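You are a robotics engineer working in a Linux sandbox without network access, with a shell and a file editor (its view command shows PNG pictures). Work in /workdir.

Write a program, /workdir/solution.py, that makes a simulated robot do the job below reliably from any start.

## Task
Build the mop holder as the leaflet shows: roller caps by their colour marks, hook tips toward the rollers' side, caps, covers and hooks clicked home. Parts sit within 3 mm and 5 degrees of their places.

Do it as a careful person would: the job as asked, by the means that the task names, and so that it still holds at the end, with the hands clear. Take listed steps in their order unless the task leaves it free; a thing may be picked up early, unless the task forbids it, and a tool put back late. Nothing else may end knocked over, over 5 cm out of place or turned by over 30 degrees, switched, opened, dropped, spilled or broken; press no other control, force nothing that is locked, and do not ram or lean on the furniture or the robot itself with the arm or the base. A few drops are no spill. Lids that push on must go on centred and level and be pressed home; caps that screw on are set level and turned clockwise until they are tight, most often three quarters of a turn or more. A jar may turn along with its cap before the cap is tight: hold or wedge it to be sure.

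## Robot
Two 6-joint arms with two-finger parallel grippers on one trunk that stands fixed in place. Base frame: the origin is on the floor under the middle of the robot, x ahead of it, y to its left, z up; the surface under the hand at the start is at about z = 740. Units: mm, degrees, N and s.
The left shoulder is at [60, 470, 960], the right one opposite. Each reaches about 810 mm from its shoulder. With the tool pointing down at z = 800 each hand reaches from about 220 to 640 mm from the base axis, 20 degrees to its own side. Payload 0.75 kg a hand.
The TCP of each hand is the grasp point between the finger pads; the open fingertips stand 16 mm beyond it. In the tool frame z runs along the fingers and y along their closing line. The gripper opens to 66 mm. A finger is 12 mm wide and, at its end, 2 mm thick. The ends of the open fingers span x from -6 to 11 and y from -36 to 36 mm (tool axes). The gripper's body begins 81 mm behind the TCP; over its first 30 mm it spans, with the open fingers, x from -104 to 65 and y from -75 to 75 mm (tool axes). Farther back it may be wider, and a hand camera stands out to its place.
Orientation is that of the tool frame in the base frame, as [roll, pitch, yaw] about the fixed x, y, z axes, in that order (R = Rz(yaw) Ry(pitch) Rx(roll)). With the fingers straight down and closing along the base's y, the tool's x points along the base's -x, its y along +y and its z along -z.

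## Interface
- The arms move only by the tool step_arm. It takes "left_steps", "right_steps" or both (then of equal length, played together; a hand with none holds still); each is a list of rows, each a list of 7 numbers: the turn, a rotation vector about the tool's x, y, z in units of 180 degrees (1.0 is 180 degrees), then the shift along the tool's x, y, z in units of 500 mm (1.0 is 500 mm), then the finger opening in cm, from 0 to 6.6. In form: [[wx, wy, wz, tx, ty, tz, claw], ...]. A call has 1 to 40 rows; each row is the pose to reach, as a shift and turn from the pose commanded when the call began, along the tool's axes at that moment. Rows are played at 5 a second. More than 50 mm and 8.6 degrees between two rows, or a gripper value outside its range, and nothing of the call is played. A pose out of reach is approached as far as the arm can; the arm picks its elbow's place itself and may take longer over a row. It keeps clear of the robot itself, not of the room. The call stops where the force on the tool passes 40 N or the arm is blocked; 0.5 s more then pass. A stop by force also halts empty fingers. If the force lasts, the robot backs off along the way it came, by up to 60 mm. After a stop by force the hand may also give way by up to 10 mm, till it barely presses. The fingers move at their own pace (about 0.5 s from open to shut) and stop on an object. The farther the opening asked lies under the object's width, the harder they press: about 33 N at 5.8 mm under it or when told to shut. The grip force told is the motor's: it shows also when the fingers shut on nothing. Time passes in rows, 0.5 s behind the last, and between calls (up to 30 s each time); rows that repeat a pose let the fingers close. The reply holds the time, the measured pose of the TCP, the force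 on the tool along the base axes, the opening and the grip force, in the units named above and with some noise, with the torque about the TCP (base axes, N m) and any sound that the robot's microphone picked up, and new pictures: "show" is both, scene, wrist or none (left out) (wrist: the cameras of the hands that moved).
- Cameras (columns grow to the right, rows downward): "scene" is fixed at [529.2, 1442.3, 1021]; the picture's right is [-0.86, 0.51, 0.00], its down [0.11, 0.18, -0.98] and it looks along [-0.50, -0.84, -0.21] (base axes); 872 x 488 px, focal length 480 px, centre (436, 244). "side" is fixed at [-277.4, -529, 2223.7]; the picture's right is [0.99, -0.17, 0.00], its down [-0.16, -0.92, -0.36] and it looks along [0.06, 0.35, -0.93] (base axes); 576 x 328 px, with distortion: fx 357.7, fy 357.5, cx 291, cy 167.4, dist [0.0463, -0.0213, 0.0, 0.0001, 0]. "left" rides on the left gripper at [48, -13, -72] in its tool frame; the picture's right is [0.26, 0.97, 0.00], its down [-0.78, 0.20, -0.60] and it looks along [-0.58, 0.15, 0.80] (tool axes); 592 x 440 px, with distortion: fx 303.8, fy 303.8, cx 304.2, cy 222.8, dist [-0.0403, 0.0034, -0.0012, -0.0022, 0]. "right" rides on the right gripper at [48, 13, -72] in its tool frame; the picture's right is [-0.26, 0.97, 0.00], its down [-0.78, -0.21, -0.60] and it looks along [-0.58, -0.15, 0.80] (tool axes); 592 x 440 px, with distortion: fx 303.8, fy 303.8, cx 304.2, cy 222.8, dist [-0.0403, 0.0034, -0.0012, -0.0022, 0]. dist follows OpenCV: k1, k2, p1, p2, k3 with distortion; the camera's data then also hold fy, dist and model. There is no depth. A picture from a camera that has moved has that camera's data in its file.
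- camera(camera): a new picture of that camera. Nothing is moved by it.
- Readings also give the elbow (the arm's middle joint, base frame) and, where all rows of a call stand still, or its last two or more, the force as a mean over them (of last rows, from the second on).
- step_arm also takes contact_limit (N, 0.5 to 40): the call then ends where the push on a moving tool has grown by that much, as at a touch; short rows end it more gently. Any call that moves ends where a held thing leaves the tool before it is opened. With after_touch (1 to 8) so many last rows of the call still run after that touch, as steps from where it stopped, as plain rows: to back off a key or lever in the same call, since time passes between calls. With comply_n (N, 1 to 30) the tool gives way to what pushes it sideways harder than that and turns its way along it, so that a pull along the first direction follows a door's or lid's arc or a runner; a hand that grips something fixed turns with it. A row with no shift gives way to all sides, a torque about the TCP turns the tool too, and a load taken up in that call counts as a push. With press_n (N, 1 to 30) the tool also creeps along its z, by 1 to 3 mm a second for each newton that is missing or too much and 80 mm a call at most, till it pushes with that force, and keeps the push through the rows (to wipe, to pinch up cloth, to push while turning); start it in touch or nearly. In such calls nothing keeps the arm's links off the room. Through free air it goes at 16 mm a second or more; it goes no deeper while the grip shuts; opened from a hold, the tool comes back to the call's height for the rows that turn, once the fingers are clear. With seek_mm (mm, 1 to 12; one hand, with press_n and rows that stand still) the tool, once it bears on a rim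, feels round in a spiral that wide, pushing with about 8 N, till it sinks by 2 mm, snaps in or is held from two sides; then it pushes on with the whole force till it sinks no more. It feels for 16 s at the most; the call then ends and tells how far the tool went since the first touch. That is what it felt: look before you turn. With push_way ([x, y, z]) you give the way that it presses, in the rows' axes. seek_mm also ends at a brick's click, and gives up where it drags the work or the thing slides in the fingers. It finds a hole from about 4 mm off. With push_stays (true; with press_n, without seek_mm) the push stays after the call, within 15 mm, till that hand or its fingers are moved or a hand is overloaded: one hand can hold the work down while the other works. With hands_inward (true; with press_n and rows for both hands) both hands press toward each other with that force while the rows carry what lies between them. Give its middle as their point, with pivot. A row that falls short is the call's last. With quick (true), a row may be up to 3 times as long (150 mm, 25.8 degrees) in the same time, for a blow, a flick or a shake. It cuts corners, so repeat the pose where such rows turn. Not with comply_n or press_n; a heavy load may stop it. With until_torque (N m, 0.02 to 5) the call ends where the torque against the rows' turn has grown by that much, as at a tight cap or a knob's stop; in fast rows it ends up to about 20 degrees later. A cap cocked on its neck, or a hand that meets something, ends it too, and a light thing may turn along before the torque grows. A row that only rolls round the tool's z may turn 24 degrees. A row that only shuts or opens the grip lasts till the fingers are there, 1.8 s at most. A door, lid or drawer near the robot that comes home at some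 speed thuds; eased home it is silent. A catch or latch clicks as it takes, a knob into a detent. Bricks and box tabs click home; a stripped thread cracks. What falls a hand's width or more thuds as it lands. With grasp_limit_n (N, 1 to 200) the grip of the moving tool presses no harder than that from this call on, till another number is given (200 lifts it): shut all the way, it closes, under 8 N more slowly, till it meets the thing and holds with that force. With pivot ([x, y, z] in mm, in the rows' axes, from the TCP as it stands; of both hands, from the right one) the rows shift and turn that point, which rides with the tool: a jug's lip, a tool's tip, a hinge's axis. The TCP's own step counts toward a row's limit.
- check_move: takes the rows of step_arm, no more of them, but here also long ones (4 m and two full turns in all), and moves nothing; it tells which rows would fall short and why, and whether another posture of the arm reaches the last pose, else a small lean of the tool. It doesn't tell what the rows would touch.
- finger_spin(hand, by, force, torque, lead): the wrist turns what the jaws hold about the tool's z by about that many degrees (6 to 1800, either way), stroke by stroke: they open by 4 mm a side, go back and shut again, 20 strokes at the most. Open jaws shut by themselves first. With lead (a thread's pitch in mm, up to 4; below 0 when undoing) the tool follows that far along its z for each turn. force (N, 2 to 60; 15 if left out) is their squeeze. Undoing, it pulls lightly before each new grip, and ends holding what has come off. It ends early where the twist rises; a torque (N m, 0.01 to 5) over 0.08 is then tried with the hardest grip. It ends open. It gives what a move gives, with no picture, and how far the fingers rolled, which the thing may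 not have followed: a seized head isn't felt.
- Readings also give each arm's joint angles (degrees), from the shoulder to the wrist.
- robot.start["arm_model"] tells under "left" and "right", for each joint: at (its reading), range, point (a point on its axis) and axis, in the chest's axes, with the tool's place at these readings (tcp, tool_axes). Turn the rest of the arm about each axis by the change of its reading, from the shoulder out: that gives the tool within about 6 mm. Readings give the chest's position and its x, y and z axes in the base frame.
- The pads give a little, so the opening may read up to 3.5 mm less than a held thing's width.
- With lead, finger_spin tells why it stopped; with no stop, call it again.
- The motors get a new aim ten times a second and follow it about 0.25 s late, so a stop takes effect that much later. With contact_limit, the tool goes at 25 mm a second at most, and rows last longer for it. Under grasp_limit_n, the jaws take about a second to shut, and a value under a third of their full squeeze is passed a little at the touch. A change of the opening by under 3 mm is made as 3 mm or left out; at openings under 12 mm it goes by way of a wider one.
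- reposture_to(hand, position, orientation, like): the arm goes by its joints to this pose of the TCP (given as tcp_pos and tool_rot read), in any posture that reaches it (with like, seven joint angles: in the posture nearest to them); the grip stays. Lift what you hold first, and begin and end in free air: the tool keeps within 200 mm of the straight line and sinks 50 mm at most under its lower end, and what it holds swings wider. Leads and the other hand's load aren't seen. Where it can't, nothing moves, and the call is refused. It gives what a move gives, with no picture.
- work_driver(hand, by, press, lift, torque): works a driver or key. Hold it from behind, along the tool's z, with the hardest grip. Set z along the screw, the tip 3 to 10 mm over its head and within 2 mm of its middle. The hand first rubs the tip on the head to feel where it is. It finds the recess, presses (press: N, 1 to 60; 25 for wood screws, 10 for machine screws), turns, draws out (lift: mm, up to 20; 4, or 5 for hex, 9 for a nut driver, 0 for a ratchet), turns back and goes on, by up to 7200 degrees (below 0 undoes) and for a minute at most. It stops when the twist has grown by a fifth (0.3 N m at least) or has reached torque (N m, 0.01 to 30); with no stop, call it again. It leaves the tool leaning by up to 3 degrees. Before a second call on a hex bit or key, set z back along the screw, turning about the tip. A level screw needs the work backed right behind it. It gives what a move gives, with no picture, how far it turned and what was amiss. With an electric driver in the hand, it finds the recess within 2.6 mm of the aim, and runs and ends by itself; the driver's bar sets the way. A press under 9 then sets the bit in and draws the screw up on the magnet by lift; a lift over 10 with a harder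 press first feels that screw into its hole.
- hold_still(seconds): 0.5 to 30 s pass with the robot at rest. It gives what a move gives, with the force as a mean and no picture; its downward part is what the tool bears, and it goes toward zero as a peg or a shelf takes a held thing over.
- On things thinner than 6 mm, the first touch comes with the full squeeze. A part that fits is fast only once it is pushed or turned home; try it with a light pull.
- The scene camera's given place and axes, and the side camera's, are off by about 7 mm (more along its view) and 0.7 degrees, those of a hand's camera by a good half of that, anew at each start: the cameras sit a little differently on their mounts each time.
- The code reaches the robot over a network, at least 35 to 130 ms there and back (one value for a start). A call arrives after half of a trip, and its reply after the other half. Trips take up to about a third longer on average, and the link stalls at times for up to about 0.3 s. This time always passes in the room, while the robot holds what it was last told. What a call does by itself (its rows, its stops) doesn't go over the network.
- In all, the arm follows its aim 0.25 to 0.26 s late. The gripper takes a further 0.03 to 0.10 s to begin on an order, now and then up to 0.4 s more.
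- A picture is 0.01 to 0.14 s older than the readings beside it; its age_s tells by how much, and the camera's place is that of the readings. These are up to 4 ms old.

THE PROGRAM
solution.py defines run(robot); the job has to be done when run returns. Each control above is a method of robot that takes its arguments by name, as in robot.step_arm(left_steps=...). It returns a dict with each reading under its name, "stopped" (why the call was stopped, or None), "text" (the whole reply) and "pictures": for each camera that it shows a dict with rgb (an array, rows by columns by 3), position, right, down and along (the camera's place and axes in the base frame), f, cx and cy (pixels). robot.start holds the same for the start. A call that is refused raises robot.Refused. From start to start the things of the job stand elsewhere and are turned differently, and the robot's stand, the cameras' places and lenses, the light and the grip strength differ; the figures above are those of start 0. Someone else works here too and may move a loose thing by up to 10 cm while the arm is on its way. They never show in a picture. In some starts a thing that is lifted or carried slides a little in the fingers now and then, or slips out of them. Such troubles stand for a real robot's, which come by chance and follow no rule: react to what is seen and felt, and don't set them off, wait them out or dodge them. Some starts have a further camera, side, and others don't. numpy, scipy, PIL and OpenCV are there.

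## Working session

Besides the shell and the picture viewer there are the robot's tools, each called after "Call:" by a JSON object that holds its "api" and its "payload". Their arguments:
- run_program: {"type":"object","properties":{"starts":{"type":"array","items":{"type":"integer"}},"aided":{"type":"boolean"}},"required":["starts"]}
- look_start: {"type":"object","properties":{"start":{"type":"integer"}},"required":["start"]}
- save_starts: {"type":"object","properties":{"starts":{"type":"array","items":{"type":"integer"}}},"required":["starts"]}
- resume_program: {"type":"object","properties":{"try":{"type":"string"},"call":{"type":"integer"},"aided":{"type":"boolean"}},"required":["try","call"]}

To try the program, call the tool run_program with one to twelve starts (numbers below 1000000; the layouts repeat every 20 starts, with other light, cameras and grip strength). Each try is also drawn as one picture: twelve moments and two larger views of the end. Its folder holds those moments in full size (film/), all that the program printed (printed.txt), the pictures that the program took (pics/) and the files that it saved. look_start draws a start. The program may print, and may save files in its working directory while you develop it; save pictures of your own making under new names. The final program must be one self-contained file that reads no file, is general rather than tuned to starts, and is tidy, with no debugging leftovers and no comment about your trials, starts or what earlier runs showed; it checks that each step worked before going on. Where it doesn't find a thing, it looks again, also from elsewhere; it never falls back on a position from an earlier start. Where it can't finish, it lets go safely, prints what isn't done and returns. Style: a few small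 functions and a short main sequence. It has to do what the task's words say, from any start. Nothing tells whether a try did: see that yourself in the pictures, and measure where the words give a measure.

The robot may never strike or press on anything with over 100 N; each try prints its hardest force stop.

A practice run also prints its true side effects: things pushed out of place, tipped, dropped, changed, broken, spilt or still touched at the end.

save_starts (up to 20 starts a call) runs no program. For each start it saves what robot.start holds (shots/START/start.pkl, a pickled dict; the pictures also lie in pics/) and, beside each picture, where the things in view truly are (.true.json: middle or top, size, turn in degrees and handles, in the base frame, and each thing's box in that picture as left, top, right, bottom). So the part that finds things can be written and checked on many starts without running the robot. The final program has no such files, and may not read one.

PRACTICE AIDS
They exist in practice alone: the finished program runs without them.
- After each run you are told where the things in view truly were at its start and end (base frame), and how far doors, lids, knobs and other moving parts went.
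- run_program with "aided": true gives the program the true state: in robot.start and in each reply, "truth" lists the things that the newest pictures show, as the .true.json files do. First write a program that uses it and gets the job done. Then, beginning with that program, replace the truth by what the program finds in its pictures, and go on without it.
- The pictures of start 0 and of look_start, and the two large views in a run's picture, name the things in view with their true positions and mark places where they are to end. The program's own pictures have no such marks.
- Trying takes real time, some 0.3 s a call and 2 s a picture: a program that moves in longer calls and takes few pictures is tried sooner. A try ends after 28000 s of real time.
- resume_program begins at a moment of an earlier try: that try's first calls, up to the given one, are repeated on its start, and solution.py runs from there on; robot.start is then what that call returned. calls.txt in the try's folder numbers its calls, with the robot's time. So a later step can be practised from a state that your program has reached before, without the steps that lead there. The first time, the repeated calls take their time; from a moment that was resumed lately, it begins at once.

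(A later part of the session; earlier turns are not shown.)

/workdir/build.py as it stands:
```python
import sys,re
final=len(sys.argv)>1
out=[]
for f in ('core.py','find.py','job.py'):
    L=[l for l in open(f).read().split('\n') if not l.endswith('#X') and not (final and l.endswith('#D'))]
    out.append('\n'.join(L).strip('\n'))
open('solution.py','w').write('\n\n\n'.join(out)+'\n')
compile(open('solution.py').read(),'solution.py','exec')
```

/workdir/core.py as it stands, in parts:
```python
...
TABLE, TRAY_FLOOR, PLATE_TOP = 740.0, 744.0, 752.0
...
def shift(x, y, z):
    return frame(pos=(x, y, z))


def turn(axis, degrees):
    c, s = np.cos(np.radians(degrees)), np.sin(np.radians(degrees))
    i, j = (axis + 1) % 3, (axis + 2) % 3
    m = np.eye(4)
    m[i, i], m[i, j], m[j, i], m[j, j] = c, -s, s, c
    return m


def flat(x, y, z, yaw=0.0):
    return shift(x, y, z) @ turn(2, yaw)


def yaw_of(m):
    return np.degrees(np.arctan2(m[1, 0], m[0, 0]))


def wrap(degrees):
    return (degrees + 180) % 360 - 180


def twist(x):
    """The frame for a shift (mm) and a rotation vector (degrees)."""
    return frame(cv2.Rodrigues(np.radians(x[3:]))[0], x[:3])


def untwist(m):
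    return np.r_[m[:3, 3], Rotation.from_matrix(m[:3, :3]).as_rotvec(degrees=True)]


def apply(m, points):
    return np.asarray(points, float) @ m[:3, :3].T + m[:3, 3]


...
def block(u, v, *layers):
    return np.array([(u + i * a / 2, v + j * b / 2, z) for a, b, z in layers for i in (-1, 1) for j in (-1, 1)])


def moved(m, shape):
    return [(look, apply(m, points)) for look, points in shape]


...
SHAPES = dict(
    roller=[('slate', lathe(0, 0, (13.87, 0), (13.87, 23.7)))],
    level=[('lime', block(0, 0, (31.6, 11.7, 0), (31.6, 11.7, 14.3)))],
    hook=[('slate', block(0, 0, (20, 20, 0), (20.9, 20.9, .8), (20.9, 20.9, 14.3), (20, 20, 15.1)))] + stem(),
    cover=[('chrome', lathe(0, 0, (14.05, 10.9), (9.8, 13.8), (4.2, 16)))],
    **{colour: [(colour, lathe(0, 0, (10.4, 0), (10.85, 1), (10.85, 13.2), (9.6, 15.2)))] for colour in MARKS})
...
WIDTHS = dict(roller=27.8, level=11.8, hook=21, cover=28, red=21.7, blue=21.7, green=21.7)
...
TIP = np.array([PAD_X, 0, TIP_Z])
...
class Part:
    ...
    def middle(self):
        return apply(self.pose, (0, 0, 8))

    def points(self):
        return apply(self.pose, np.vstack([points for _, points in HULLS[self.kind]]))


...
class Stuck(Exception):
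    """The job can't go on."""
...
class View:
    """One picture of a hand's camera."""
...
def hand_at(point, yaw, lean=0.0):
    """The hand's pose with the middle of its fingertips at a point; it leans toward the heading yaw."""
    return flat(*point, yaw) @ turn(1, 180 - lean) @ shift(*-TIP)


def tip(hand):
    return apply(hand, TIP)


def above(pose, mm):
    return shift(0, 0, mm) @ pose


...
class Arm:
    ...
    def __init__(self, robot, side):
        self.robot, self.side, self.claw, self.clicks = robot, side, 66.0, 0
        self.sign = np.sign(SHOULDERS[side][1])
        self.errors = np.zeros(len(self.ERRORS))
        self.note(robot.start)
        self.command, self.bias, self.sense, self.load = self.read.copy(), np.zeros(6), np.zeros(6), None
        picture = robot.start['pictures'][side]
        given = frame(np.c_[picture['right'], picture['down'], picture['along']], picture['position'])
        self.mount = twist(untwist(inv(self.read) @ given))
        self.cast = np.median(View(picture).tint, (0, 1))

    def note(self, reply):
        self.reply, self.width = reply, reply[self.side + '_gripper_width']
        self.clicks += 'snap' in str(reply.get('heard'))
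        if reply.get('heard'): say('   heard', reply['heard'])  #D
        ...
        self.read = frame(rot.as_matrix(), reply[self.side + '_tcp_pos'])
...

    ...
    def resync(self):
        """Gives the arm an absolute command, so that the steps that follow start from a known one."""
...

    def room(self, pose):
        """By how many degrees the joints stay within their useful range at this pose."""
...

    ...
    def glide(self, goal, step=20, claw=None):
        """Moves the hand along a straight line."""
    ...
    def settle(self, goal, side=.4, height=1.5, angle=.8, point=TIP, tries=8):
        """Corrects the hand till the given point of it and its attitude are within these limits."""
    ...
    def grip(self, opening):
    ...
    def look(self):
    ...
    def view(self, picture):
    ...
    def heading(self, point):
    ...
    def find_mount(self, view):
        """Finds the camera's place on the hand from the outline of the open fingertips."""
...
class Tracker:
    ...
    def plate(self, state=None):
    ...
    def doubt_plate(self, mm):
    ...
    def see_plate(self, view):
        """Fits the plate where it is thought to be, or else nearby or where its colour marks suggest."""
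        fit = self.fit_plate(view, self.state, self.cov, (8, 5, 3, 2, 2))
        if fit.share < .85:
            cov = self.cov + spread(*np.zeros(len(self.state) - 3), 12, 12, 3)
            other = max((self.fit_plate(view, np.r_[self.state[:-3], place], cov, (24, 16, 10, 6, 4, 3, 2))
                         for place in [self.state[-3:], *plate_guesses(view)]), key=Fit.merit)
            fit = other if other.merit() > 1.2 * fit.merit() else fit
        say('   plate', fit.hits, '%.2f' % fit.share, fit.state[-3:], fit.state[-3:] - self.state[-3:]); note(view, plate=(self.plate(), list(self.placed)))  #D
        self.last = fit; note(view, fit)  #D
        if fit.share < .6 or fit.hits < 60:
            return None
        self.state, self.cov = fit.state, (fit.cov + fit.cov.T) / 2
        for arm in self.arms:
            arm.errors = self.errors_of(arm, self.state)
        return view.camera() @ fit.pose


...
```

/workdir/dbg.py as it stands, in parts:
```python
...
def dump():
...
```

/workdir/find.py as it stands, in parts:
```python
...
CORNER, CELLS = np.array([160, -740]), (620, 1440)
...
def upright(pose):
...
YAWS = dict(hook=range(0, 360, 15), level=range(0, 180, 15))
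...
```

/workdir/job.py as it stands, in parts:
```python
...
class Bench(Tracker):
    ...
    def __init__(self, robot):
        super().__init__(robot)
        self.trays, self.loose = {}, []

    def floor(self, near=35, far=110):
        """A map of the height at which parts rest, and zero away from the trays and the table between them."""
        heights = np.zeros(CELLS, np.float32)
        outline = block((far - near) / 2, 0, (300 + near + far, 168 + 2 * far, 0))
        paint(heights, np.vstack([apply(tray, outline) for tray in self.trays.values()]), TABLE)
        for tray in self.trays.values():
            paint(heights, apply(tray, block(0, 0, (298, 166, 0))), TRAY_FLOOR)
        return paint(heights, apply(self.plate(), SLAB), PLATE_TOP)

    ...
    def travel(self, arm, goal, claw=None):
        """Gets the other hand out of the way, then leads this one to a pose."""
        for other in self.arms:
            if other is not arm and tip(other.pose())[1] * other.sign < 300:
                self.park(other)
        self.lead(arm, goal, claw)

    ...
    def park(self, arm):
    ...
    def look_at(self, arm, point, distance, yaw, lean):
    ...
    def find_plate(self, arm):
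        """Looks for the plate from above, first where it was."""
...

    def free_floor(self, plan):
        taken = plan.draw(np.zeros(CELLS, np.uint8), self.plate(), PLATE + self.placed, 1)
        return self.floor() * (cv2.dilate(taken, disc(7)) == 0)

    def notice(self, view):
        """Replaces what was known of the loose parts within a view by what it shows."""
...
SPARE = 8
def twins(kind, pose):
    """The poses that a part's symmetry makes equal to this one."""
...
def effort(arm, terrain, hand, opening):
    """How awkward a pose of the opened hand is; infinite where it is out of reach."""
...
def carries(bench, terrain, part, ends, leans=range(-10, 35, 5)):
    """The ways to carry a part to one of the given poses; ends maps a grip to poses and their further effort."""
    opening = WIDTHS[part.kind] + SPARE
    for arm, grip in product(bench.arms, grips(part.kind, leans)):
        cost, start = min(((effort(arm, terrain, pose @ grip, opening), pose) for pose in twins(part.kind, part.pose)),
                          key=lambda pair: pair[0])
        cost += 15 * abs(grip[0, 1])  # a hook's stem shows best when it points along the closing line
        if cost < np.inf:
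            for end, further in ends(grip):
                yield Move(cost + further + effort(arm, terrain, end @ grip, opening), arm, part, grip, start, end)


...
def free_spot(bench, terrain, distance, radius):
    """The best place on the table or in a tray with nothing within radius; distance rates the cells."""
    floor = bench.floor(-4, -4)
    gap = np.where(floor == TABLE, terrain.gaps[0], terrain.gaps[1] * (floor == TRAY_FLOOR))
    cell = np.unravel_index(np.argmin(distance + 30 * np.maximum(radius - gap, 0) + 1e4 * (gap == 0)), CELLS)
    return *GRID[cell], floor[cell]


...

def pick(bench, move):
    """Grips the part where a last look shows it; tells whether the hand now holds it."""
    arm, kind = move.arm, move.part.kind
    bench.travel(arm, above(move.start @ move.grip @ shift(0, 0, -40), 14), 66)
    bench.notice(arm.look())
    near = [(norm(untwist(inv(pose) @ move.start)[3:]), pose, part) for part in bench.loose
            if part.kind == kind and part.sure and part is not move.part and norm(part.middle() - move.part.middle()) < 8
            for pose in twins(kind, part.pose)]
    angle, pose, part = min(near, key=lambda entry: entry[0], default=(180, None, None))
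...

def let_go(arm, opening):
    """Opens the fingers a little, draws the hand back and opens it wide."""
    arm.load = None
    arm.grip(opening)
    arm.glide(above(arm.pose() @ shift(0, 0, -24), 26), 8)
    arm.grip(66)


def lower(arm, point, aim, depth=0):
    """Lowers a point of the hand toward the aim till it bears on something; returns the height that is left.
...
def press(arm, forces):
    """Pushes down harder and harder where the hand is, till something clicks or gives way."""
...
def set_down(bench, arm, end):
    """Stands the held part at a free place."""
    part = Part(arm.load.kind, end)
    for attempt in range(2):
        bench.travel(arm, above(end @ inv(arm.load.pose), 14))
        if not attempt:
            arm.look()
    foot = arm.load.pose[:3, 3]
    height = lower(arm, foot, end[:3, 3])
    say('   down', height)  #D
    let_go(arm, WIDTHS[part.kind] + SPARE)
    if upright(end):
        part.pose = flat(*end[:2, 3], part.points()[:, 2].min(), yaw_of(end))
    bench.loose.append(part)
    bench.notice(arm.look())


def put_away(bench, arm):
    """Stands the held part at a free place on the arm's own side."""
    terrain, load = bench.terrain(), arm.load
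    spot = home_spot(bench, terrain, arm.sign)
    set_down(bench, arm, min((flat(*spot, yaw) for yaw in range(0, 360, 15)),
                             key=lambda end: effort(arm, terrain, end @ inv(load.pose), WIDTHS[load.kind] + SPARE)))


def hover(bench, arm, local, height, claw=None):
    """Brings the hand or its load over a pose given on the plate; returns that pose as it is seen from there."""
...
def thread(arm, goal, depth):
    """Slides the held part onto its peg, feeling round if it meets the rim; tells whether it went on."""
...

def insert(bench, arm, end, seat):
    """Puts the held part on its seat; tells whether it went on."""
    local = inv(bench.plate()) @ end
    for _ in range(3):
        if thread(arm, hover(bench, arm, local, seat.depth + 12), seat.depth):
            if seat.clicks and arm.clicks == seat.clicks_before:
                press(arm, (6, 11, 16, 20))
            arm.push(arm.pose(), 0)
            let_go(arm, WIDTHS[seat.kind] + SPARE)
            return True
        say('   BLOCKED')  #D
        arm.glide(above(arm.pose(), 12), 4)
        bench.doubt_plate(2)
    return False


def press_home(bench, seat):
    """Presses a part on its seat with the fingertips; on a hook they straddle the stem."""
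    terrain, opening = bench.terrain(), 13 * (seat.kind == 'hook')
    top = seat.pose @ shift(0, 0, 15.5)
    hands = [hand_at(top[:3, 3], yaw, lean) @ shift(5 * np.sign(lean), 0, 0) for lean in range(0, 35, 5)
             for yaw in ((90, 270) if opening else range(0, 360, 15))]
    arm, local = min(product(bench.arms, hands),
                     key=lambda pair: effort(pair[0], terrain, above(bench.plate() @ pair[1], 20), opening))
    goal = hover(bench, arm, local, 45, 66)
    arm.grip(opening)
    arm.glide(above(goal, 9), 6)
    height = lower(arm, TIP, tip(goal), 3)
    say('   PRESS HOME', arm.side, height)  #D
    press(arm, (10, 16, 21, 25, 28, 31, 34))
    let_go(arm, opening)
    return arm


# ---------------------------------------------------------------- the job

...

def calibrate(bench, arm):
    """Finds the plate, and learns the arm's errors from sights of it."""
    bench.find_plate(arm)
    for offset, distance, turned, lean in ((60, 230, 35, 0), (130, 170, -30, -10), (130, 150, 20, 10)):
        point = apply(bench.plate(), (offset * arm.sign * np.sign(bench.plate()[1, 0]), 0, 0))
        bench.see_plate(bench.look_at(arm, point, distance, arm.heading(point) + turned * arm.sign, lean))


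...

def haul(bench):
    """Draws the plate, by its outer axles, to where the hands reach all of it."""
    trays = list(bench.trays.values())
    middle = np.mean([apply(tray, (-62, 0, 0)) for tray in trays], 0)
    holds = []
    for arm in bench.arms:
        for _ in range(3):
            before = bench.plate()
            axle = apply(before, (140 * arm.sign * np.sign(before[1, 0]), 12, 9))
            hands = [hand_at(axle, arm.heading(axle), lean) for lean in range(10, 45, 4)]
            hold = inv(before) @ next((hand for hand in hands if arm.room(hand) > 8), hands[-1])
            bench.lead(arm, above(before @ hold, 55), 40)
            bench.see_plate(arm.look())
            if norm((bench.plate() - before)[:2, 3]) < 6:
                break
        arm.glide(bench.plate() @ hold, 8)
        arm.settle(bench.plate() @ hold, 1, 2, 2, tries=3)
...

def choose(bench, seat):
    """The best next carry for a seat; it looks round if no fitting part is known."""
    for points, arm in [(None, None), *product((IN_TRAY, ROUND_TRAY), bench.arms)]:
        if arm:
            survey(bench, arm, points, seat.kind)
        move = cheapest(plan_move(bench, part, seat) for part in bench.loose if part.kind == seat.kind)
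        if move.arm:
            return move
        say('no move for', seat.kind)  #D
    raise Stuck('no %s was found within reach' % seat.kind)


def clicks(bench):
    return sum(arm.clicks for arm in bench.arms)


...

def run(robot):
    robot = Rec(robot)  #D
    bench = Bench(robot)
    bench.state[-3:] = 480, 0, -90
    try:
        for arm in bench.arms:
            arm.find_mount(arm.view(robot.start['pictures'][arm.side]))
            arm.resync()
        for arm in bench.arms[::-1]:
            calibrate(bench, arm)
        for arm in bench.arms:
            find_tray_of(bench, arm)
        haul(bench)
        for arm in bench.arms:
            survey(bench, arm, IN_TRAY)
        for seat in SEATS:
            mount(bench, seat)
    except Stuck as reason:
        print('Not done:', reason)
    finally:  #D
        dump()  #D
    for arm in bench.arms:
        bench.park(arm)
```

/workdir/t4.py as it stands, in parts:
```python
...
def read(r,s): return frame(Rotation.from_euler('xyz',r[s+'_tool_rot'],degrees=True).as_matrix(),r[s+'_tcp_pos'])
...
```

```bash
cd /workdir && python3 - <<'E'
s=open('job.py').read()
def rep(a,b,cnt=1):
    global s
    assert s.count(a)>=1,a
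    s=s.replace(a,b,cnt)
rep("self.trays, self.loose = {}, []","self.trays, self.loose, self.misses = {}, [], []")
rep('''    def floor(self, near=35, far=110):
        """A map of the height at which parts rest, and zero away from the trays and the table between them."""
        heights = np.zeros(CELLS, np.float32)
        outline = block((far - near) / 2, 0, (300 + near + far, 168 + 2 * far, 0))''',
'''    def floor(self, near=35, far=110, aside=150):
        """A map of the height at which parts rest, and zero away from the trays and the table between them."""
        heights = np.zeros(CELLS, np.float32)
        outline = block((far - near) / 2, 0, (300 + near + far, 168 + 2 * aside, 0))''')
rep("bench.floor(-4, -4)","bench.floor(-4, -4, -4)")
rep('''        cost += 15 * abs(grip[0, 1])  # a hook's stem shows best when it points along the closing line
''','''        cost += 30 * sum(norm(untwist(inv(miss) @ start @ grip)) < 12 for miss in bench.misses)
        if part.kind == 'hook' and upright(part.pose):  # it shows best from aslant, its tip along the closing line
            cost += 15 * abs(grip[0, 1]) + max(10 - lean_of(start @ grip), 0)
''')
a=s.index("def pick(bench, move):"); b=s.index("def let_go(")
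s=s[:a]+'''def last_look(bench, move):
    """Looks at the part from close by; returns it and the hand's pose on it, if it still lies as planned."""
    arm, hand = move.arm, move.start @ move.grip
    bench.notice(bench.look_at(arm, move.part.middle(), 150, heading_of(hand), min(round(lean_of(hand)), 20)))
    for part in bench.loose:
        if part.kind == move.part.kind and part.sure and part is not move.part:
            for pose in twins(part.kind, part.pose):
                change = untwist(inv(pose) @ move.start)
                if norm(change[:3]) < 8 and norm(change[3:]) < (12 if part.kind in YAWS else 7.6):
                    return part, pose @ move.grip
    say('   not there')  #D
    bench.loose = [part for part in bench.loose if part is not move.part]
    return None, hand


def pick(bench, move):
    """Grips the part where a last look shows it; tells whether the hand now holds it."""
    arm, kind = move.arm, move.part.kind
    part, goal = last_look(bench, move)
    if part:
        ready = above(goal @ shift(0, 0, -22), 8)
        bench.travel(arm, ready, WIDTHS[kind] + SPARE)
        arm.settle(ready, 1.2, 6, 2, tries=3)
        arm.glide(above(goal, 1), 6)
        arm.settle(goal, 1, 1.2, 2, tries=3)
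        miss = tip(arm.pose()) - tip(goal)
        width = arm.grip(0) if norm(miss[:2]) < 4 and miss[2] < 4.6 else 0
        say('   pick', miss, 'width', float(width), 'moved', part.middle() - move.part.middle())  #D
        if abs(width + 1 - WIDTHS[kind]) < 2.5:
            bench.loose.remove(part)
            arm.load = Part(kind, twist(untwist(inv(arm.pose()) @ goal) * [1, 0, 1, 0, 1, 0]) @ inv(move.grip))
            return True
        let_go(arm, WIDTHS[kind] + SPARE)
        bench.notice(arm.look())
    bench.misses.append(goal)
    return False


'''+s[b:]
rep('''    if upright(end):
        part.pose = flat(*end[:2, 3], part.points()[:, 2].min(), yaw_of(end))''','''    if end[2, 2] > .7:
        part.pose = flat(*end[:2, 3], part.points()[:, 2].min(), yaw_of(end))''')
a=s.index("def insert("); b=s.index("# ---------------------------------------------------------------- the job")
s=s[:a]+'''def insert(bench, arm, end, seat):
    """Puts the held part on its seat and pushes as hard as the grip holds; tells whether it went on."""
    local, clicks = inv(bench.plate()) @ end, arm.clicks
    for _ in range(3):
        if thread(arm, hover(bench, arm, local, seat.depth + 12), seat.depth):
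            press(arm, (6, 11, 16, 20) if seat.clicks and arm.clicks == clicks else ())
            let_go(arm, WIDTHS[seat.kind] + SPARE)
            return True
        say('   BLOCKED')  #D
        arm.glide(above(arm.pose(), 12), 4)
        bench.doubt_plate(2)
    return False


def press_home(bench, seat):
    """Presses a part on its seat with the fingertips, astride a hook's stem; tells whether they met the part."""
    terrain, opening = bench.terrain(), 13 * (seat.kind == 'hook')
    top = seat.pose @ shift(0, 0, 15.5)
    hands = [hand_at(top[:3, 3], yaw, lean) @ shift(-min(lean, 4), 0, 0) for lean in range(0, 35, 3)
             for yaw in ((90, 270) if opening else range(0, 360, 15))]
    arm, local = min(product(bench.arms, hands),
                     key=lambda pair: effort(pair[0], terrain, above(bench.plate() @ pair[1], 20), opening))
    goal = hover(bench, arm, local, 45, 66)
    arm.grip(opening)
    arm.glide(above(goal, 9), 6)
    height = lower(arm, TIP, tip(goal), 3)
    say('   PRESS HOME', arm.side, height, 'lean', lean_of(goal))  #D
    press(arm, (10, 16, 21, 25, 28, 45) if height > -4 else ())
    let_go(arm, opening)
    return height > -4


'''+s[b:]
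a=s.index("def clicks(bench):"); b=s.index("def run(robot):")
s=s[:a]+'''def look_about(bench, arm):
    """Looks for loose parts on the table under the hand."""
    point = np.r_[tip(arm.pose())[:2], TABLE]
    bench.notice(bench.look_at(arm, point, 220, arm.heading(point), -15))


def carry(bench, move, seat):
    """Makes one carry; tells whether the part is now on its seat."""
    arm = move.arm
    say(seat.kind, seat.pose[:2, 3], move.arm.side, 'cost', move.cost, 'from', move.start[:3, 3], 'to', move.end[:3, 3], 'FINAL' if move.final else '', 'lean', *[lean_of(p @ move.grip) for p in (move.start, move.end)], 'yaw', *[heading_of(p @ move.grip) for p in (move.start, move.end)])  #D
    try:
        if not pick(bench, move):
            return False
        if not move.final:
            set_down(bench, arm, move.end)
        elif insert(bench, arm, move.end, seat):
            bench.doubt_plate(2)
            if bench.see_plate(arm.look()) is None:
                bench.find_plate(arm)
            return True
        else:
            put_away(bench, arm)
    except Dropped:
        say('DROPPED', tip(arm.pose()))  #D
        look_about(bench, arm)
    return False


def secure(bench, seat, clicks):
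    """Presses a seated part till it is heard to click; tells whether it is home, or else has come off."""
    for _ in range(4):
        if not seat.clicks or bench.clicks() > clicks:
            return True
        if not press_home(bench, seat):
            return False
    if bench.clicks() == clicks:
        print('Not done: a %s did not click home' % seat.kind)
    return True


def mount(bench, seat):
    """Brings a part to its seat, by as many carries as it takes, and sees it home."""
    for _ in range(20):
        move, clicks = choose(bench, seat), bench.clicks()
        if carry(bench, move, seat) and secure(bench, seat, clicks):
            bench.placed += moved(seat.pose, SHAPES[seat.kind])
            say('   RESULT', seat.kind, 'ok')  #D
            return
    raise Stuck('no %s could be mounted' % seat.kind)


'''+s[b:]
rep('''    def floor(self''','''    def clicks(self):
        return sum(arm.clicks for arm in self.arms)

    def floor(self''')
rep('''                 key=lambda end''','''                 key=lambda end''') if False else None
open('job.py','w').write(s)
s=open('core.py').read()
rep('''def tip(hand):''','''def heading_of(hand):
    return wrap(yaw_of(hand @ turn(2, 90)) - 90)


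def lean_of(hand):
    return np.degrees(np.arctan2(-hand[2, 0], -hand[2, 2]))


def tip(hand):''')
open('core.py','w').write(s)
E
python3 - <<'E'
import sys; sys.path.insert(0,'/workdir')
from job import *
for y,l in ((30,10),(-120,42),(170,-30)):
    h=hand_at((0,0,0),y,l); print(heading_of(h),lean_of(h))
E
python3 build.py; python3 -c "import solution"
```

```text
30.0 9.999999999999996
-119.99999999999999 42.000000000000014
170.0 -30.00000000000001
```

```bash
cd /workdir && python3 - <<'E'
s=open('job.py').read()
def rep(a,b,cnt=1):
    global s
    assert s.count(a)>=1,a
    s=s.replace(a,b,cnt)
rep("< (12 if part.kind in YAWS else 7.6):","< 12:")
rep('''    def free_floor(self, plan):''','''    def check_plate(self, arm):
        """Looks where the plate has got to after it was touched."""
        self.doubt_plate(2)
        if self.see_plate(arm.look()) is None:
            self.find_plate(arm)

    def free_floor(self, plan):''')
rep('''            bench.doubt_plate(2)
            if bench.see_plate(arm.look()) is None:
                bench.find_plate(arm)
            return True
        else:''','''            return True
        else:''')
rep('''            let_go(arm, WIDTHS[seat.kind] + SPARE)
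            return True
        say(''','''            let_go(arm, WIDTHS[seat.kind] + SPARE)
            bench.check_plate(arm)
            return True
        say(''')
rep('''    let_go(arm, opening)
    return height > -4''','''    let_go(arm, opening)
    bench.check_plate(arm)
    return height > -4''')
a=s.index("def haul(bench):"); b=s.index("def choose(")
s=s[:a]+'''def hold_axle(bench, arm):
    """Grips the plate's outer axle on the arm's side; returns the hand's pose on the plate."""
    axle = apply(bench.plate(), (140 * arm.sign * np.sign(bench.plate()[1, 0]), 12, 9))
    hands = [hand_at(axle, arm.heading(axle), lean) for lean in range(10, 45, 4)]
    hold = next((hand for hand in hands if arm.room(hand) > 8), hands[-1])
    goal = hover(bench, arm, inv(bench.plate()) @ hold, 55, 40)
    arm.glide(goal, 8)
    arm.settle(goal, 1, 2, 2, tries=3)
    arm.grip(0)
    say(arm.side, 'holds', float(arm.width))  #D
    return inv(bench.plate()) @ arm.pose()


def haul(bench):
    """Draws the plate with both hands to where they reach all of it."""
    trays = list(bench.trays.values())
    middle = np.mean([apply(tray, (-62, 0, 0)) for tray in trays], 0)
    yaw = np.degrees(np.arctan2(*(trays[0] - trays[1])[1::-1, 3]))
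    for _ in range(4):
        if norm(middle[:2] - bench.state[-3:-1]) < 20 and abs((yaw - bench.state[-1] + 90) % 180 - 90) < 5:
            return
        holds = [(arm, hold_axle(bench, arm)) for arm in bench.arms]
        if all(abs(arm.width - 9.5) < 2 for arm in bench.arms):
            start = bench.state[-3:].copy()
            way = np.r_[middle[:2] - start[:2], (yaw - start[2] + 90) % 180 - 90]
            for share, (arm, hold) in product(np.linspace(0, 1, int(norm(way * [1, 1, 3]) / 22) + 2)[1:], holds):
                bench.state[-3:] = start + way * share
                arm.glide(bench.plate() @ hold)
        bench.doubt_plate(8)
        for arm in bench.arms:
            arm.grip(30)
        for arm in bench.arms:
            let_go(arm, 30)
            bench.check_plate(arm)


'''+s[b:]
rep('''def calibrate(bench, arm):
    """Finds the plate, and learns the arm's errors from sights of it."""
''','''def calibrate(bench, arm):
    """Finds the camera's place on the hand and the plate, and learns the arm's errors from sights of it."""
    for y in (400, 300, 480):
        if arm.find_mount(arm.look()):
            break
        arm.glide(hand_at((380, y * arm.sign, 950), 0))
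''')
rep('''        for arm in bench.arms:
            arm.find_mount(arm.view(robot.start['pictures'][arm.side]))
            arm.resync()
''','')
rep('''    except Stuck as reason:
        print('Not done:', reason)
    finally:  #D
        dump()  #D
    for arm in bench.arms:
        bench.park(arm)''','''    except Stuck as reason:
        print('Not done:', reason)
    finally:  #D
        dump()  #D
    for arm in bench.arms:
        if arm.load:
            put_away(bench, arm)
        bench.park(arm)
    dump()  #D''')
open('job.py','w').write(s)
s=open('core.py').read()
rep('''        self.cast = np.median(View(picture).tint, (0, 1))
''','''        self.cast = np.median(View(picture).tint, (0, 1))
        self.resync()
''')
rep("self.last = fit; note(view, fit)  #D","note(view, fit)  #D")
open('core.py','w').write(s)
E
python3 build.py; python3 -c "import solution"; grep -n "def hover" -A 14 job.py
```

```text
340:def hover(bench, arm, local, height, claw=None):
341-    """Brings the hand or its load over a pose given on the plate; returns that pose as it is seen from there."""
342-    for attempt in range(4):
343-        goal = bench.plate() @ local
344-        bench.travel(arm, above(goal @ inv(arm.load.pose) if arm.load else goal, height), claw)
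345-        plate = bench.see_plate(arm.look())
346-        seen = frame((bench.plate() @ local)[:3, :3], apply(bench.plate() if plate is None else plate, local[:3, 3]))
347-        if plate is None and not attempt:
348-            bench.find_plate(arm)
349-        elif norm((seen - goal)[:2, 3]) < 6:
350-            break
351-    return seen
352-
353-
354-def thread(arm, goal, depth):
```

```bash
cd /workdir && python3 - <<'E'
s=open('job.py').read()
s=s.replace('''        """Gets the other hand out of the way, then leads this one to a pose."""
        for other in self.arms:
            if other is not arm and tip(other.pose())[1] * other.sign < 300:''','''        """Gets the other hand out of the way unless it grips, then leads this one to a pose."""
        for other in self.arms:
            if other is not arm and other.claw and tip(other.pose())[1] * other.sign < 300:''')
open('job.py','w').write(s)
E
python3 build.py; python3 -c "import solution"
```

```text
(no output)
```

Call:
{"api": "run_program", "payload": {"starts": [104,105,106,108,109,110,112,113]}}

```text
start 104: the program ran to its end; ended at 1389 s after 1003 calls; force stops 0; side effects: none; picture: runs/027_start104/film.png
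truly, at the start (base frame, mm): mop holder plate middle [553.0, -15.0, 763.0], turned 89.0 degrees; rubber roller middle [362.0, 371.0, 756.0], turned 172.0 degrees; rubber roller middle [380.0, 322.0, 756.0], turned 95.0 degrees; rubber roller middle [385.0, 273.0, 756.0], turned 95.0 degrees; rubber roller middle [436.0, 378.0, 756.0], turned 95.0 degrees; rubber roller middle [452.0, 328.0, 756.0], turned 57.0 degrees; rubber roller middle [445.0, 278.0, 756.0], turned 95.0 degrees; spirit level middle [376.0, -481.0, 747.0], turned -19.0 degrees; red roller cap middle [575.0, 390.0, 752.0], turned 95.0 degrees; red roller cap middle [515.0, 385.0, 752.0], turned 95.0 degrees; blue roller cap middle [626.0, 325.0, 752.0], turned -54.0 degrees; blue roller cap middle [524.0, 285.0, 752.0], turned 95.0 degrees; green roller cap middle [580.0, 340.0, 752.0], turned 95.0 degrees; green roller cap middle [542.0, 334.0, 752.0], turned 162.0 degrees; cloth hook middle [396.0, -335.0, 766.0], turned -84.0 degrees; cloth hook middle [396.0, -415.0, 766.0], turned -100.0 degrees
truly, at the end (base frame, mm): mop holder plate middle [419.0, -10.0, 763.0], turned 92.0 degrees; rubber roller middle [404.0, 79.0, 764.0], turned 114.0 degrees; rubber roller middle [403.0, 129.0, 764.0], turned 67.0 degrees; rubber roller middle [407.0, 14.0, 764.0], turned 8.0 degrees; rubber roller middle [409.0, -36.0, 764.0], turned -23.0 degrees; rubber roller middle [411.0, -101.0, 764.0], turned 0.0 degrees; rubber roller middle [412.0, -151.0, 764.0], turned 38.0 degrees; spirit level middle [394.0, 46.0, 759.0], turned -88.0 degrees; red roller cap middle [412.0, -151.0, 784.0], turned 7.0 degrees; red roller cap middle [410.0, -101.0, 784.0], turned 38.0 degrees; blue roller cap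 middle [408.0, -36.0, 784.0], turned -113.0 degrees; blue roller cap middle [407.0, 14.0, 784.0], turned 81.0 degrees; green roller cap middle [403.0, 129.0, 784.0], turned 67.0 degrees; green roller cap middle [404.0, 79.0, 784.0], turned 119.0 degrees; cloth hook middle [452.0, -182.0, 774.0], turned 92.0 degrees; cloth hook middle [448.0, -67.0, 774.0], turned 92.0 degrees

start 105: the program ran to its end; ended at 1884 s after 1299 calls; force stops 0; side effects: none; picture: runs/027_start105/film.png
truly, at the start (base frame, mm): mop holder plate middle [500.0, -80.0, 763.0], turned -89.0 degrees; rubber roller middle [340.0, 325.0, 756.0], turned 90.0 degrees; rubber roller middle [340.0, 275.0, 756.0], turned 90.0 degrees; rubber roller middle [296.0, 103.0, 752.0], turned 53.0 degrees; rubber roller middle [400.0, 325.0, 756.0], turned 90.0 degrees; rubber roller middle [400.0, 275.0, 756.0], turned 90.0 degrees; rubber roller middle [400.0, 225.0, 756.0], turned 90.0 degrees; spirit level middle [541.0, -456.0, 751.0], turned -28.0 degrees; red roller cap middle [530.0, 336.0, 752.0], turned 68.0 degrees; red roller cap middle [480.0, 325.0, 752.0], turned 90.0 degrees; blue roller cap middle [540.0, 225.0, 752.0], turned 90.0 degrees; blue roller cap middle [492.0, 173.0, 748.0], turned -108.0 degrees; green roller cap middle [586.0, 246.0, 752.0], turned -21.0 degrees; green roller cap middle [448.0, 288.0, 752.0], turned 11.0 degrees; cloth hook middle [341.0, -379.0, 755.0], turned 1.0 degrees; cloth hook middle [371.0, -491.0, 755.0], turned -28.0 degrees
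truly, at the end (base frame, mm): mop holder plate middle [383.0, -83.0, 763.0], turned -89.0 degrees; rubber roller middle [397.0, -223.0, 764.0], turned -59.0 degrees; rubber roller middle [397.0, -173.0, 764.0], turned 45.0 degrees; rubber roller middle [393.0, 57.0, 764.0], turned 68.0 degrees; rubber roller middle [395.0, -108.0, 764.0], turned 74.0 degrees; rubber roller middle [395.0, -58.0, 764.0], turned -44.0 degrees; rubber roller middle [395.0, 6.0, 764.0], turned 16.0 degrees; spirit level middle [409.0, -140.0, 759.0], turned 91.0 degrees; red roller cap middle [394.0, 7.0, 784.0], turned 70.0 degrees; red roller cap middle [394.0, 57.0, 784.0], turned 61.0 degrees; blue roller cap middle [395.0, -58.0, 784.0], turned 76.0 degrees; blue roller cap middle [396.0, -108.0, 784.0], turned 133.0 degrees; green roller cap middle [396.0, -173.0, 784.0], turned -96.0 degrees; green roller cap middle [397.0, -223.0, 784.0], turned 41.0 degrees; cloth hook middle [359.0, -256.0, 774.0], turned -90.0 degrees; cloth hook middle [356.0, -26.0, 774.0], turned -90.0 degrees
Not done: no cover could be mounted

start 106: the program ran to its end; ended at 1275 s after 909 calls; force stops 0; side effects: none; picture: runs/027_start106/film.png
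truly, at the start (base frame, mm): mop holder plate middle [441.0, 31.0, 763.0], turned 91.0 degrees; rubber roller middle [307.0, 440.0, 756.0], turned 84.0 degrees; rubber roller middle [302.0, 390.0, 756.0], turned 84.0 degrees; rubber roller middle [297.0, 340.0, 756.0], turned 84.0 degrees; rubber roller middle [366.0, 434.0, 756.0], turned 84.0 degrees; rubber roller middle [362.0, 384.0, 756.0], turned 84.0 degrees; rubber roller middle [357.0, 335.0, 756.0], turned 84.0 degrees; spirit level middle [482.0, -291.0, 751.0], turned 18.0 degrees; red roller cap middle [463.0, 428.0, 752.0], turned -18.0 degrees; red roller cap middle [410.0, 422.0, 752.0], turned -91.0 degrees; blue roller cap middle [496.0, 321.0, 752.0], turned 84.0 degrees; blue roller cap middle [436.0, 327.0, 752.0], turned 84.0 degrees; green roller cap middle [543.0, 372.0, 752.0], turned -76.0 degrees; green roller cap middle [441.0, 377.0, 752.0], turned 84.0 degrees; cloth hook middle [311.0, -261.0, 755.0], turned 178.0 degrees; cloth hook middle [304.0, -342.0, 755.0], turned 167.0 degrees
truly, at the end (base frame, mm): mop holder plate middle [332.0, 35.0, 763.0], turned 88.0 degrees; rubber roller middle [321.0, 61.0, 764.0], turned 37.0 degrees; rubber roller middle [326.0, 176.0, 764.0], turned 67.0 degrees; rubber roller middle [324.0, 126.0, 764.0], turned 37.0 degrees; rubber roller middle [319.0, 11.0, 764.0], turned 37.0 degrees; rubber roller middle [316.0, -54.0, 764.0], turned 111.0 degrees; rubber roller middle [315.0, -104.0, 764.0], turned 157.0 degrees; spirit level middle [311.0, 93.0, 759.0], turned 88.0 degrees; red roller cap middle [315.0, -104.0, 784.0], turned 24.0 degrees; red roller cap middle [317.0, -54.0, 784.0], turned -78.0 degrees; blue roller cap middle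 [321.0, 61.0, 784.0], turned 52.0 degrees; blue roller cap middle [319.0, 11.0, 784.0], turned 52.0 degrees; green roller cap middle [323.0, 126.0, 784.0], turned -124.0 degrees; green roller cap middle [325.0, 176.0, 784.0], turned 52.0 degrees; cloth hook middle [247.0, -4.0, 762.0], turned -109.0 degrees; cloth hook middle [304.0, -342.0, 755.0], turned 166.0 degrees
Not done: no hook could be mounted

start 108: the program ran to its end; ended at 1802 s after 1248 calls; force stops 0; side effects: none; picture: runs/027_start108/film.png
truly, at the start (base frame, mm): mop holder plate middle [458.0, 36.0, 763.0], turned -118.0 degrees; rubber roller middle [312.0, 436.0, 756.0], turned -16.0 degrees; rubber roller middle [324.0, 384.0, 756.0], turned 89.0 degrees; rubber roller middle [350.0, 319.0, 756.0], turned -116.0 degrees; rubber roller middle [384.0, 434.0, 756.0], turned 89.0 degrees; rubber roller middle [420.0, 384.0, 756.0], turned 173.0 degrees; rubber roller middle [404.0, 330.0, 756.0], turned -40.0 degrees; spirit level middle [462.0, -433.0, 747.0], turned 148.0 degrees; red roller cap middle [565.0, 424.0, 752.0], turned 1.0 degrees; red roller cap middle [464.0, 433.0, 752.0], turned 89.0 degrees; blue roller cap middle [523.0, 332.0, 752.0], turned 89.0 degrees; blue roller cap middle [484.0, 311.0, 752.0], turned -93.0 degrees; green roller cap middle [524.0, 382.0, 752.0], turned 89.0 degrees; green roller cap middle [464.0, 383.0, 752.0], turned 89.0 degrees; cloth hook middle [348.0, -257.0, 755.0], turned 11.0 degrees; cloth hook middle [345.0, -400.0, 755.0], turned 35.0 degrees
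truly, at the end (base frame, mm): mop holder plate middle [370.0, -181.0, 763.0], turned -66.0 degrees; rubber roller middle [439.0, -304.0, 764.0], turned -66.0 degrees; rubber roller middle [418.0, -258.0, 764.0], turned 69.0 degrees; rubber roller middle [391.0, -199.0, 764.0], turned -46.0 degrees; rubber roller middle [344.0, -95.0, 764.0], turned 82.0 degrees; rubber roller middle [371.0, -154.0, 764.0], turned 168.0 degrees; rubber roller middle [323.0, -48.0, 764.0], turned -45.0 degrees; spirit level middle [416.0, -223.0, 759.0], turned -66.0 degrees; red roller cap middle [344.0, -94.0, 784.0], turned -20.0 degrees; red roller cap middle [323.0, -49.0, 784.0], turned 68.0 degrees; blue roller cap middle [371.0, -153.0, 784.0], turned 83.0 degrees; blue roller cap middle [392.0, -199.0, 784.0], turned -38.0 degrees; green roller cap middle [418.0, -258.0, 784.0], turned -65.0 degrees; green roller cap middle [439.0, -304.0, 784.0], turned 54.0 degrees; cloth hook middle [370.0, -245.0, 774.0], turned -66.0 degrees; cloth hook middle [417.0, -349.0, 774.0], turned -67.0 degrees
Not done: no cover was found within reach

start 109: the program ran to its end; ended at 1447 s after 1077 calls; force stops 0; side effects: none; picture: runs/027_start109/film.png
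truly, at the start (base frame, mm): mop holder plate middle [533.0, -82.0, 763.0], turned -97.0 degrees; rubber roller middle [326.0, 337.0, 756.0], turned 91.0 degrees; rubber roller middle [326.0, 287.0, 756.0], turned 91.0 degrees; rubber roller middle [327.0, 237.0, 756.0], turned 91.0 degrees; rubber roller middle [394.0, 330.0, 756.0], turned -169.0 degrees; rubber roller middle [388.0, 269.0, 756.0], turned -18.0 degrees; rubber roller middle [361.0, 174.0, 752.0], turned -14.0 degrees; spirit level middle [529.0, -464.0, 751.0], turned 63.0 degrees; red roller cap middle [526.0, 339.0, 752.0], turned 91.0 degrees; red roller cap middle [466.0, 338.0, 752.0], turned 91.0 degrees; blue roller cap middle [569.0, 255.0, 752.0], turned 135.0 degrees; blue roller cap middle [494.0, 185.0, 748.0], turned 54.0 degrees; green roller cap middle [526.0, 289.0, 752.0], turned 91.0 degrees; green roller cap middle [466.0, 288.0, 752.0], turned 91.0 degrees; cloth hook middle [369.0, -389.0, 755.0], turned 39.0 degrees; cloth hook middle [352.0, -535.0, 751.0], turned -168.0 degrees
truly, at the end (base frame, mm): mop holder plate middle [379.0, -62.0, 763.0], turned -90.0 degrees; rubber roller middle [391.0, -152.0, 764.0], turned 30.0 degrees; rubber roller middle [391.0, -202.0, 764.0], turned 61.0 degrees; rubber roller middle [392.0, -87.0, 764.0], turned -59.0 degrees; rubber roller middle [392.0, 78.0, 764.0], turned 161.0 degrees; rubber roller middle [392.0, 28.0, 764.0], turned -33.0 degrees; rubber roller middle [391.0, -37.0, 764.0], turned 16.0 degrees; spirit level middle [404.0, -120.0, 759.0], turned 90.0 degrees; red roller cap middle [392.0, 28.0, 784.0], turned 61.0 degrees; red roller cap middle [392.0, 78.0, 784.0], turned 60.0 degrees; blue roller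 cap middle [391.0, -37.0, 784.0], turned 90.0 degrees; blue roller cap middle [391.0, -87.0, 784.0], turned 54.0 degrees; green roller cap middle [391.0, -152.0, 784.0], turned 31.0 degrees; green roller cap middle [391.0, -202.0, 784.0], turned 18.0 degrees; cloth hook middle [353.0, 111.0, 774.0], turned -89.0 degrees; cloth hook middle [352.0, -234.0, 774.0], turned -90.0 degrees

start 110: the program ran to its end; ended at 1265 s after 910 calls; force stops 0; side effects: none; picture: runs/027_start110/film.png
truly, at the start (base frame, mm): mop holder plate middle [550.0, -15.0, 763.0], turned 78.0 degrees; rubber roller middle [409.0, 386.0, 756.0], turned 91.0 degrees; rubber roller middle [409.0, 336.0, 756.0], turned 91.0 degrees; rubber roller middle [410.0, 286.0, 756.0], turned 91.0 degrees; rubber roller middle [469.0, 387.0, 756.0], turned 91.0 degrees; rubber roller middle [469.0, 337.0, 756.0], turned 91.0 degrees; rubber roller middle [470.0, 287.0, 756.0], turned 91.0 degrees; spirit level middle [382.0, -369.0, 751.0], turned 142.0 degrees; red roller cap middle [593.0, 392.0, 752.0], turned -112.0 degrees; red roller cap middle [528.0, 408.0, 752.0], turned 72.0 degrees; blue roller cap middle [632.0, 277.0, 752.0], turned -40.0 degrees; blue roller cap middle [573.0, 288.0, 752.0], turned -14.0 degrees; green roller cap middle [609.0, 339.0, 752.0], turned 91.0 degrees; green roller cap middle [531.0, 329.0, 752.0], turned 137.0 degrees; cloth hook middle [446.0, -320.0, 755.0], turned -56.0 degrees; cloth hook middle [373.0, -427.0, 755.0], turned 107.0 degrees
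truly, at the end (base frame, mm): mop holder plate middle [437.0, -15.0, 763.0], turned 90.0 degrees; rubber roller middle [424.0, 125.0, 764.0], turned 62.0 degrees; rubber roller middle [425.0, 75.0, 764.0], turned 32.0 degrees; rubber roller middle [425.0, 10.0, 764.0], turned 136.0 degrees; rubber roller middle [425.0, -40.0, 764.0], turned 137.0 degrees; rubber roller middle [426.0, -155.0, 764.0], turned 32.0 degrees; rubber roller middle [425.0, -105.0, 764.0], turned 48.0 degrees; blue roller cap middle [425.0, -40.0, 784.0], turned -54.0 degrees; blue roller cap middle [425.0, 10.0, 784.0], turned -44.0 degrees; green roller cap middle [424.0, 125.0, 784.0], turned 62.0 degrees; green roller cap middle [424.0, 75.0, 784.0], turned 107.0 degrees; cloth hook middle [464.0, -72.0, 774.0], turned 90.0 degrees; cloth hook middle [463.0, 43.0, 774.0], turned 89.0 degrees; cloth hook middle [465.0, -187.0, 774.0], turned 90.0 degrees; cloth hook middle [470.0, -476.0, 751.0], turned -5.0 degrees; screw cover middle [558.0, -383.0, 751.0], turned 175.0 degrees
Not done: no hook was found within reach

start 112: the program ran to its end; ended at 1406 s after 880 calls; force stops 0; side effects: none; picture: runs/027_start112/film.png
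truly, at the start (base frame, mm): mop holder plate middle [474.0, 8.0, 763.0], turned -99.0 degrees; rubber roller middle [270.0, 449.0, 756.0], turned -175.0 degrees; rubber roller middle [287.0, 388.0, 756.0], turned 91.0 degrees; rubber roller middle [310.0, 324.0, 756.0], turned -36.0 degrees; rubber roller middle [347.0, 438.0, 756.0], turned 91.0 degrees; rubber roller middle [347.0, 388.0, 756.0], turned 91.0 degrees; rubber roller middle [381.0, 334.0, 756.0], turned 155.0 degrees; spirit level middle [351.0, -431.0, 747.0], turned -129.0 degrees; red roller cap middle [487.0, 440.0, 752.0], turned 91.0 degrees; red roller cap middle [444.0, 413.0, 752.0], turned -41.0 degrees; blue roller cap middle [529.0, 336.0, 752.0], turned 163.0 degrees; blue roller cap middle [448.0, 333.0, 752.0], turned 151.0 degrees; green roller cap middle [526.0, 383.0, 752.0], turned 23.0 degrees; green roller cap middle [396.0, 387.0, 752.0], turned 117.0 degrees; cloth hook middle [308.0, -261.0, 755.0], turned -5.0 degrees; cloth hook middle [301.0, -349.0, 755.0], turned -172.0 degrees
truly, at the end (base frame, mm): mop holder plate middle [334.0, 38.0, 763.0], turned -91.0 degrees; rubber roller middle [344.0, -102.0, 764.0], turned -116.0 degrees; rubber roller middle [345.0, 13.0, 764.0], turned -178.0 degrees; rubber roller middle [345.0, -52.0, 764.0], turned 173.0 degrees; rubber roller middle [347.0, 128.0, 764.0], turned 46.0 degrees; rubber roller middle [347.0, 178.0, 764.0], turned 60.0 degrees; rubber roller middle [346.0, 63.0, 764.0], turned 129.0 degrees; red roller cap middle [347.0, 178.0, 784.0], turned 45.0 degrees; red roller cap middle [347.0, 128.0, 784.0], turned -86.0 degrees; blue roller cap middle [346.0, 63.0, 784.0], turned 118.0 degrees; blue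 roller cap middle [345.0, 13.0, 784.0], turned 106.0 degrees; green roller cap middle [345.0, -52.0, 784.0], turned -68.0 degrees; green roller cap middle [344.0, -102.0, 784.0], turned -48.0 degrees; cloth hook middle [308.0, -281.0, 755.0], turned 81.0 degrees; cloth hook middle [305.0, -366.0, 755.0], turned -170.0 degrees; cloth hook middle [309.0, 211.0, 774.0], turned -89.0 degrees
Not done: no hook could be mounted

start 113: the program ran to its end; ended at 1394 s after 1046 calls; force stops 0; side effects: none; picture: runs/027_start113/film.png
truly, at the start (base frame, mm): mop holder plate middle [516.0, -27.0, 763.0], turned -88.0 degrees; rubber roller middle [340.0, 375.0, 756.0], turned 90.0 degrees; rubber roller middle [340.0, 325.0, 756.0], turned 90.0 degrees; rubber roller middle [344.0, 258.0, 756.0], turned -96.0 degrees; rubber roller middle [400.0, 375.0, 756.0], turned 90.0 degrees; rubber roller middle [434.0, 321.0, 756.0], turned -55.0 degrees; rubber roller middle [400.0, 275.0, 756.0], turned 90.0 degrees; spirit level middle [518.0, -348.0, 751.0], turned -153.0 degrees; red roller cap middle [584.0, 380.0, 752.0], turned -5.0 degrees; red roller cap middle [456.0, 388.0, 752.0], turned -90.0 degrees; blue roller cap middle [509.0, 228.0, 748.0], turned 151.0 degrees; blue roller cap middle [480.0, 275.0, 752.0], turned 90.0 degrees; green roller cap middle [540.0, 340.0, 752.0], turned -21.0 degrees; green roller cap middle [480.0, 325.0, 752.0], turned 90.0 degrees; cloth hook middle [345.0, -340.0, 755.0], turned 169.0 degrees; cloth hook middle [389.0, -389.0, 755.0], turned -77.0 degrees
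truly, at the end (base frame, mm): mop holder plate middle [385.0, -9.0, 763.0], turned -89.0 degrees; rubber roller middle [399.0, -149.0, 764.0], turned 46.0 degrees; rubber roller middle [394.0, 131.0, 764.0], turned 76.0 degrees; rubber roller middle [398.0, -34.0, 764.0], turned -36.0 degrees; rubber roller middle [399.0, -98.0, 764.0], turned 31.0 degrees; rubber roller middle [396.0, 16.0, 764.0], turned -84.0 degrees; rubber roller middle [395.0, 81.0, 764.0], turned 60.0 degrees; spirit level middle [411.0, -66.0, 759.0], turned -89.0 degrees; red roller cap middle [394.0, 131.0, 784.0], turned -49.0 degrees; red roller cap middle [395.0, 81.0, 784.0], turned -74.0 degrees; blue roller cap middle [397.0, -34.0, 784.0], turned -179.0 degrees; blue roller cap middle [396.0, 16.0, 784.0], turned 60.0 degrees; green roller cap middle [399.0, -99.0, 784.0], turned -37.0 degrees; green roller cap middle [400.0, -149.0, 784.0], turned 44.0 degrees; cloth hook middle [359.0, -67.0, 774.0], turned -89.0 degrees; cloth hook middle [357.0, 48.0, 774.0], turned -89.0 degrees
```

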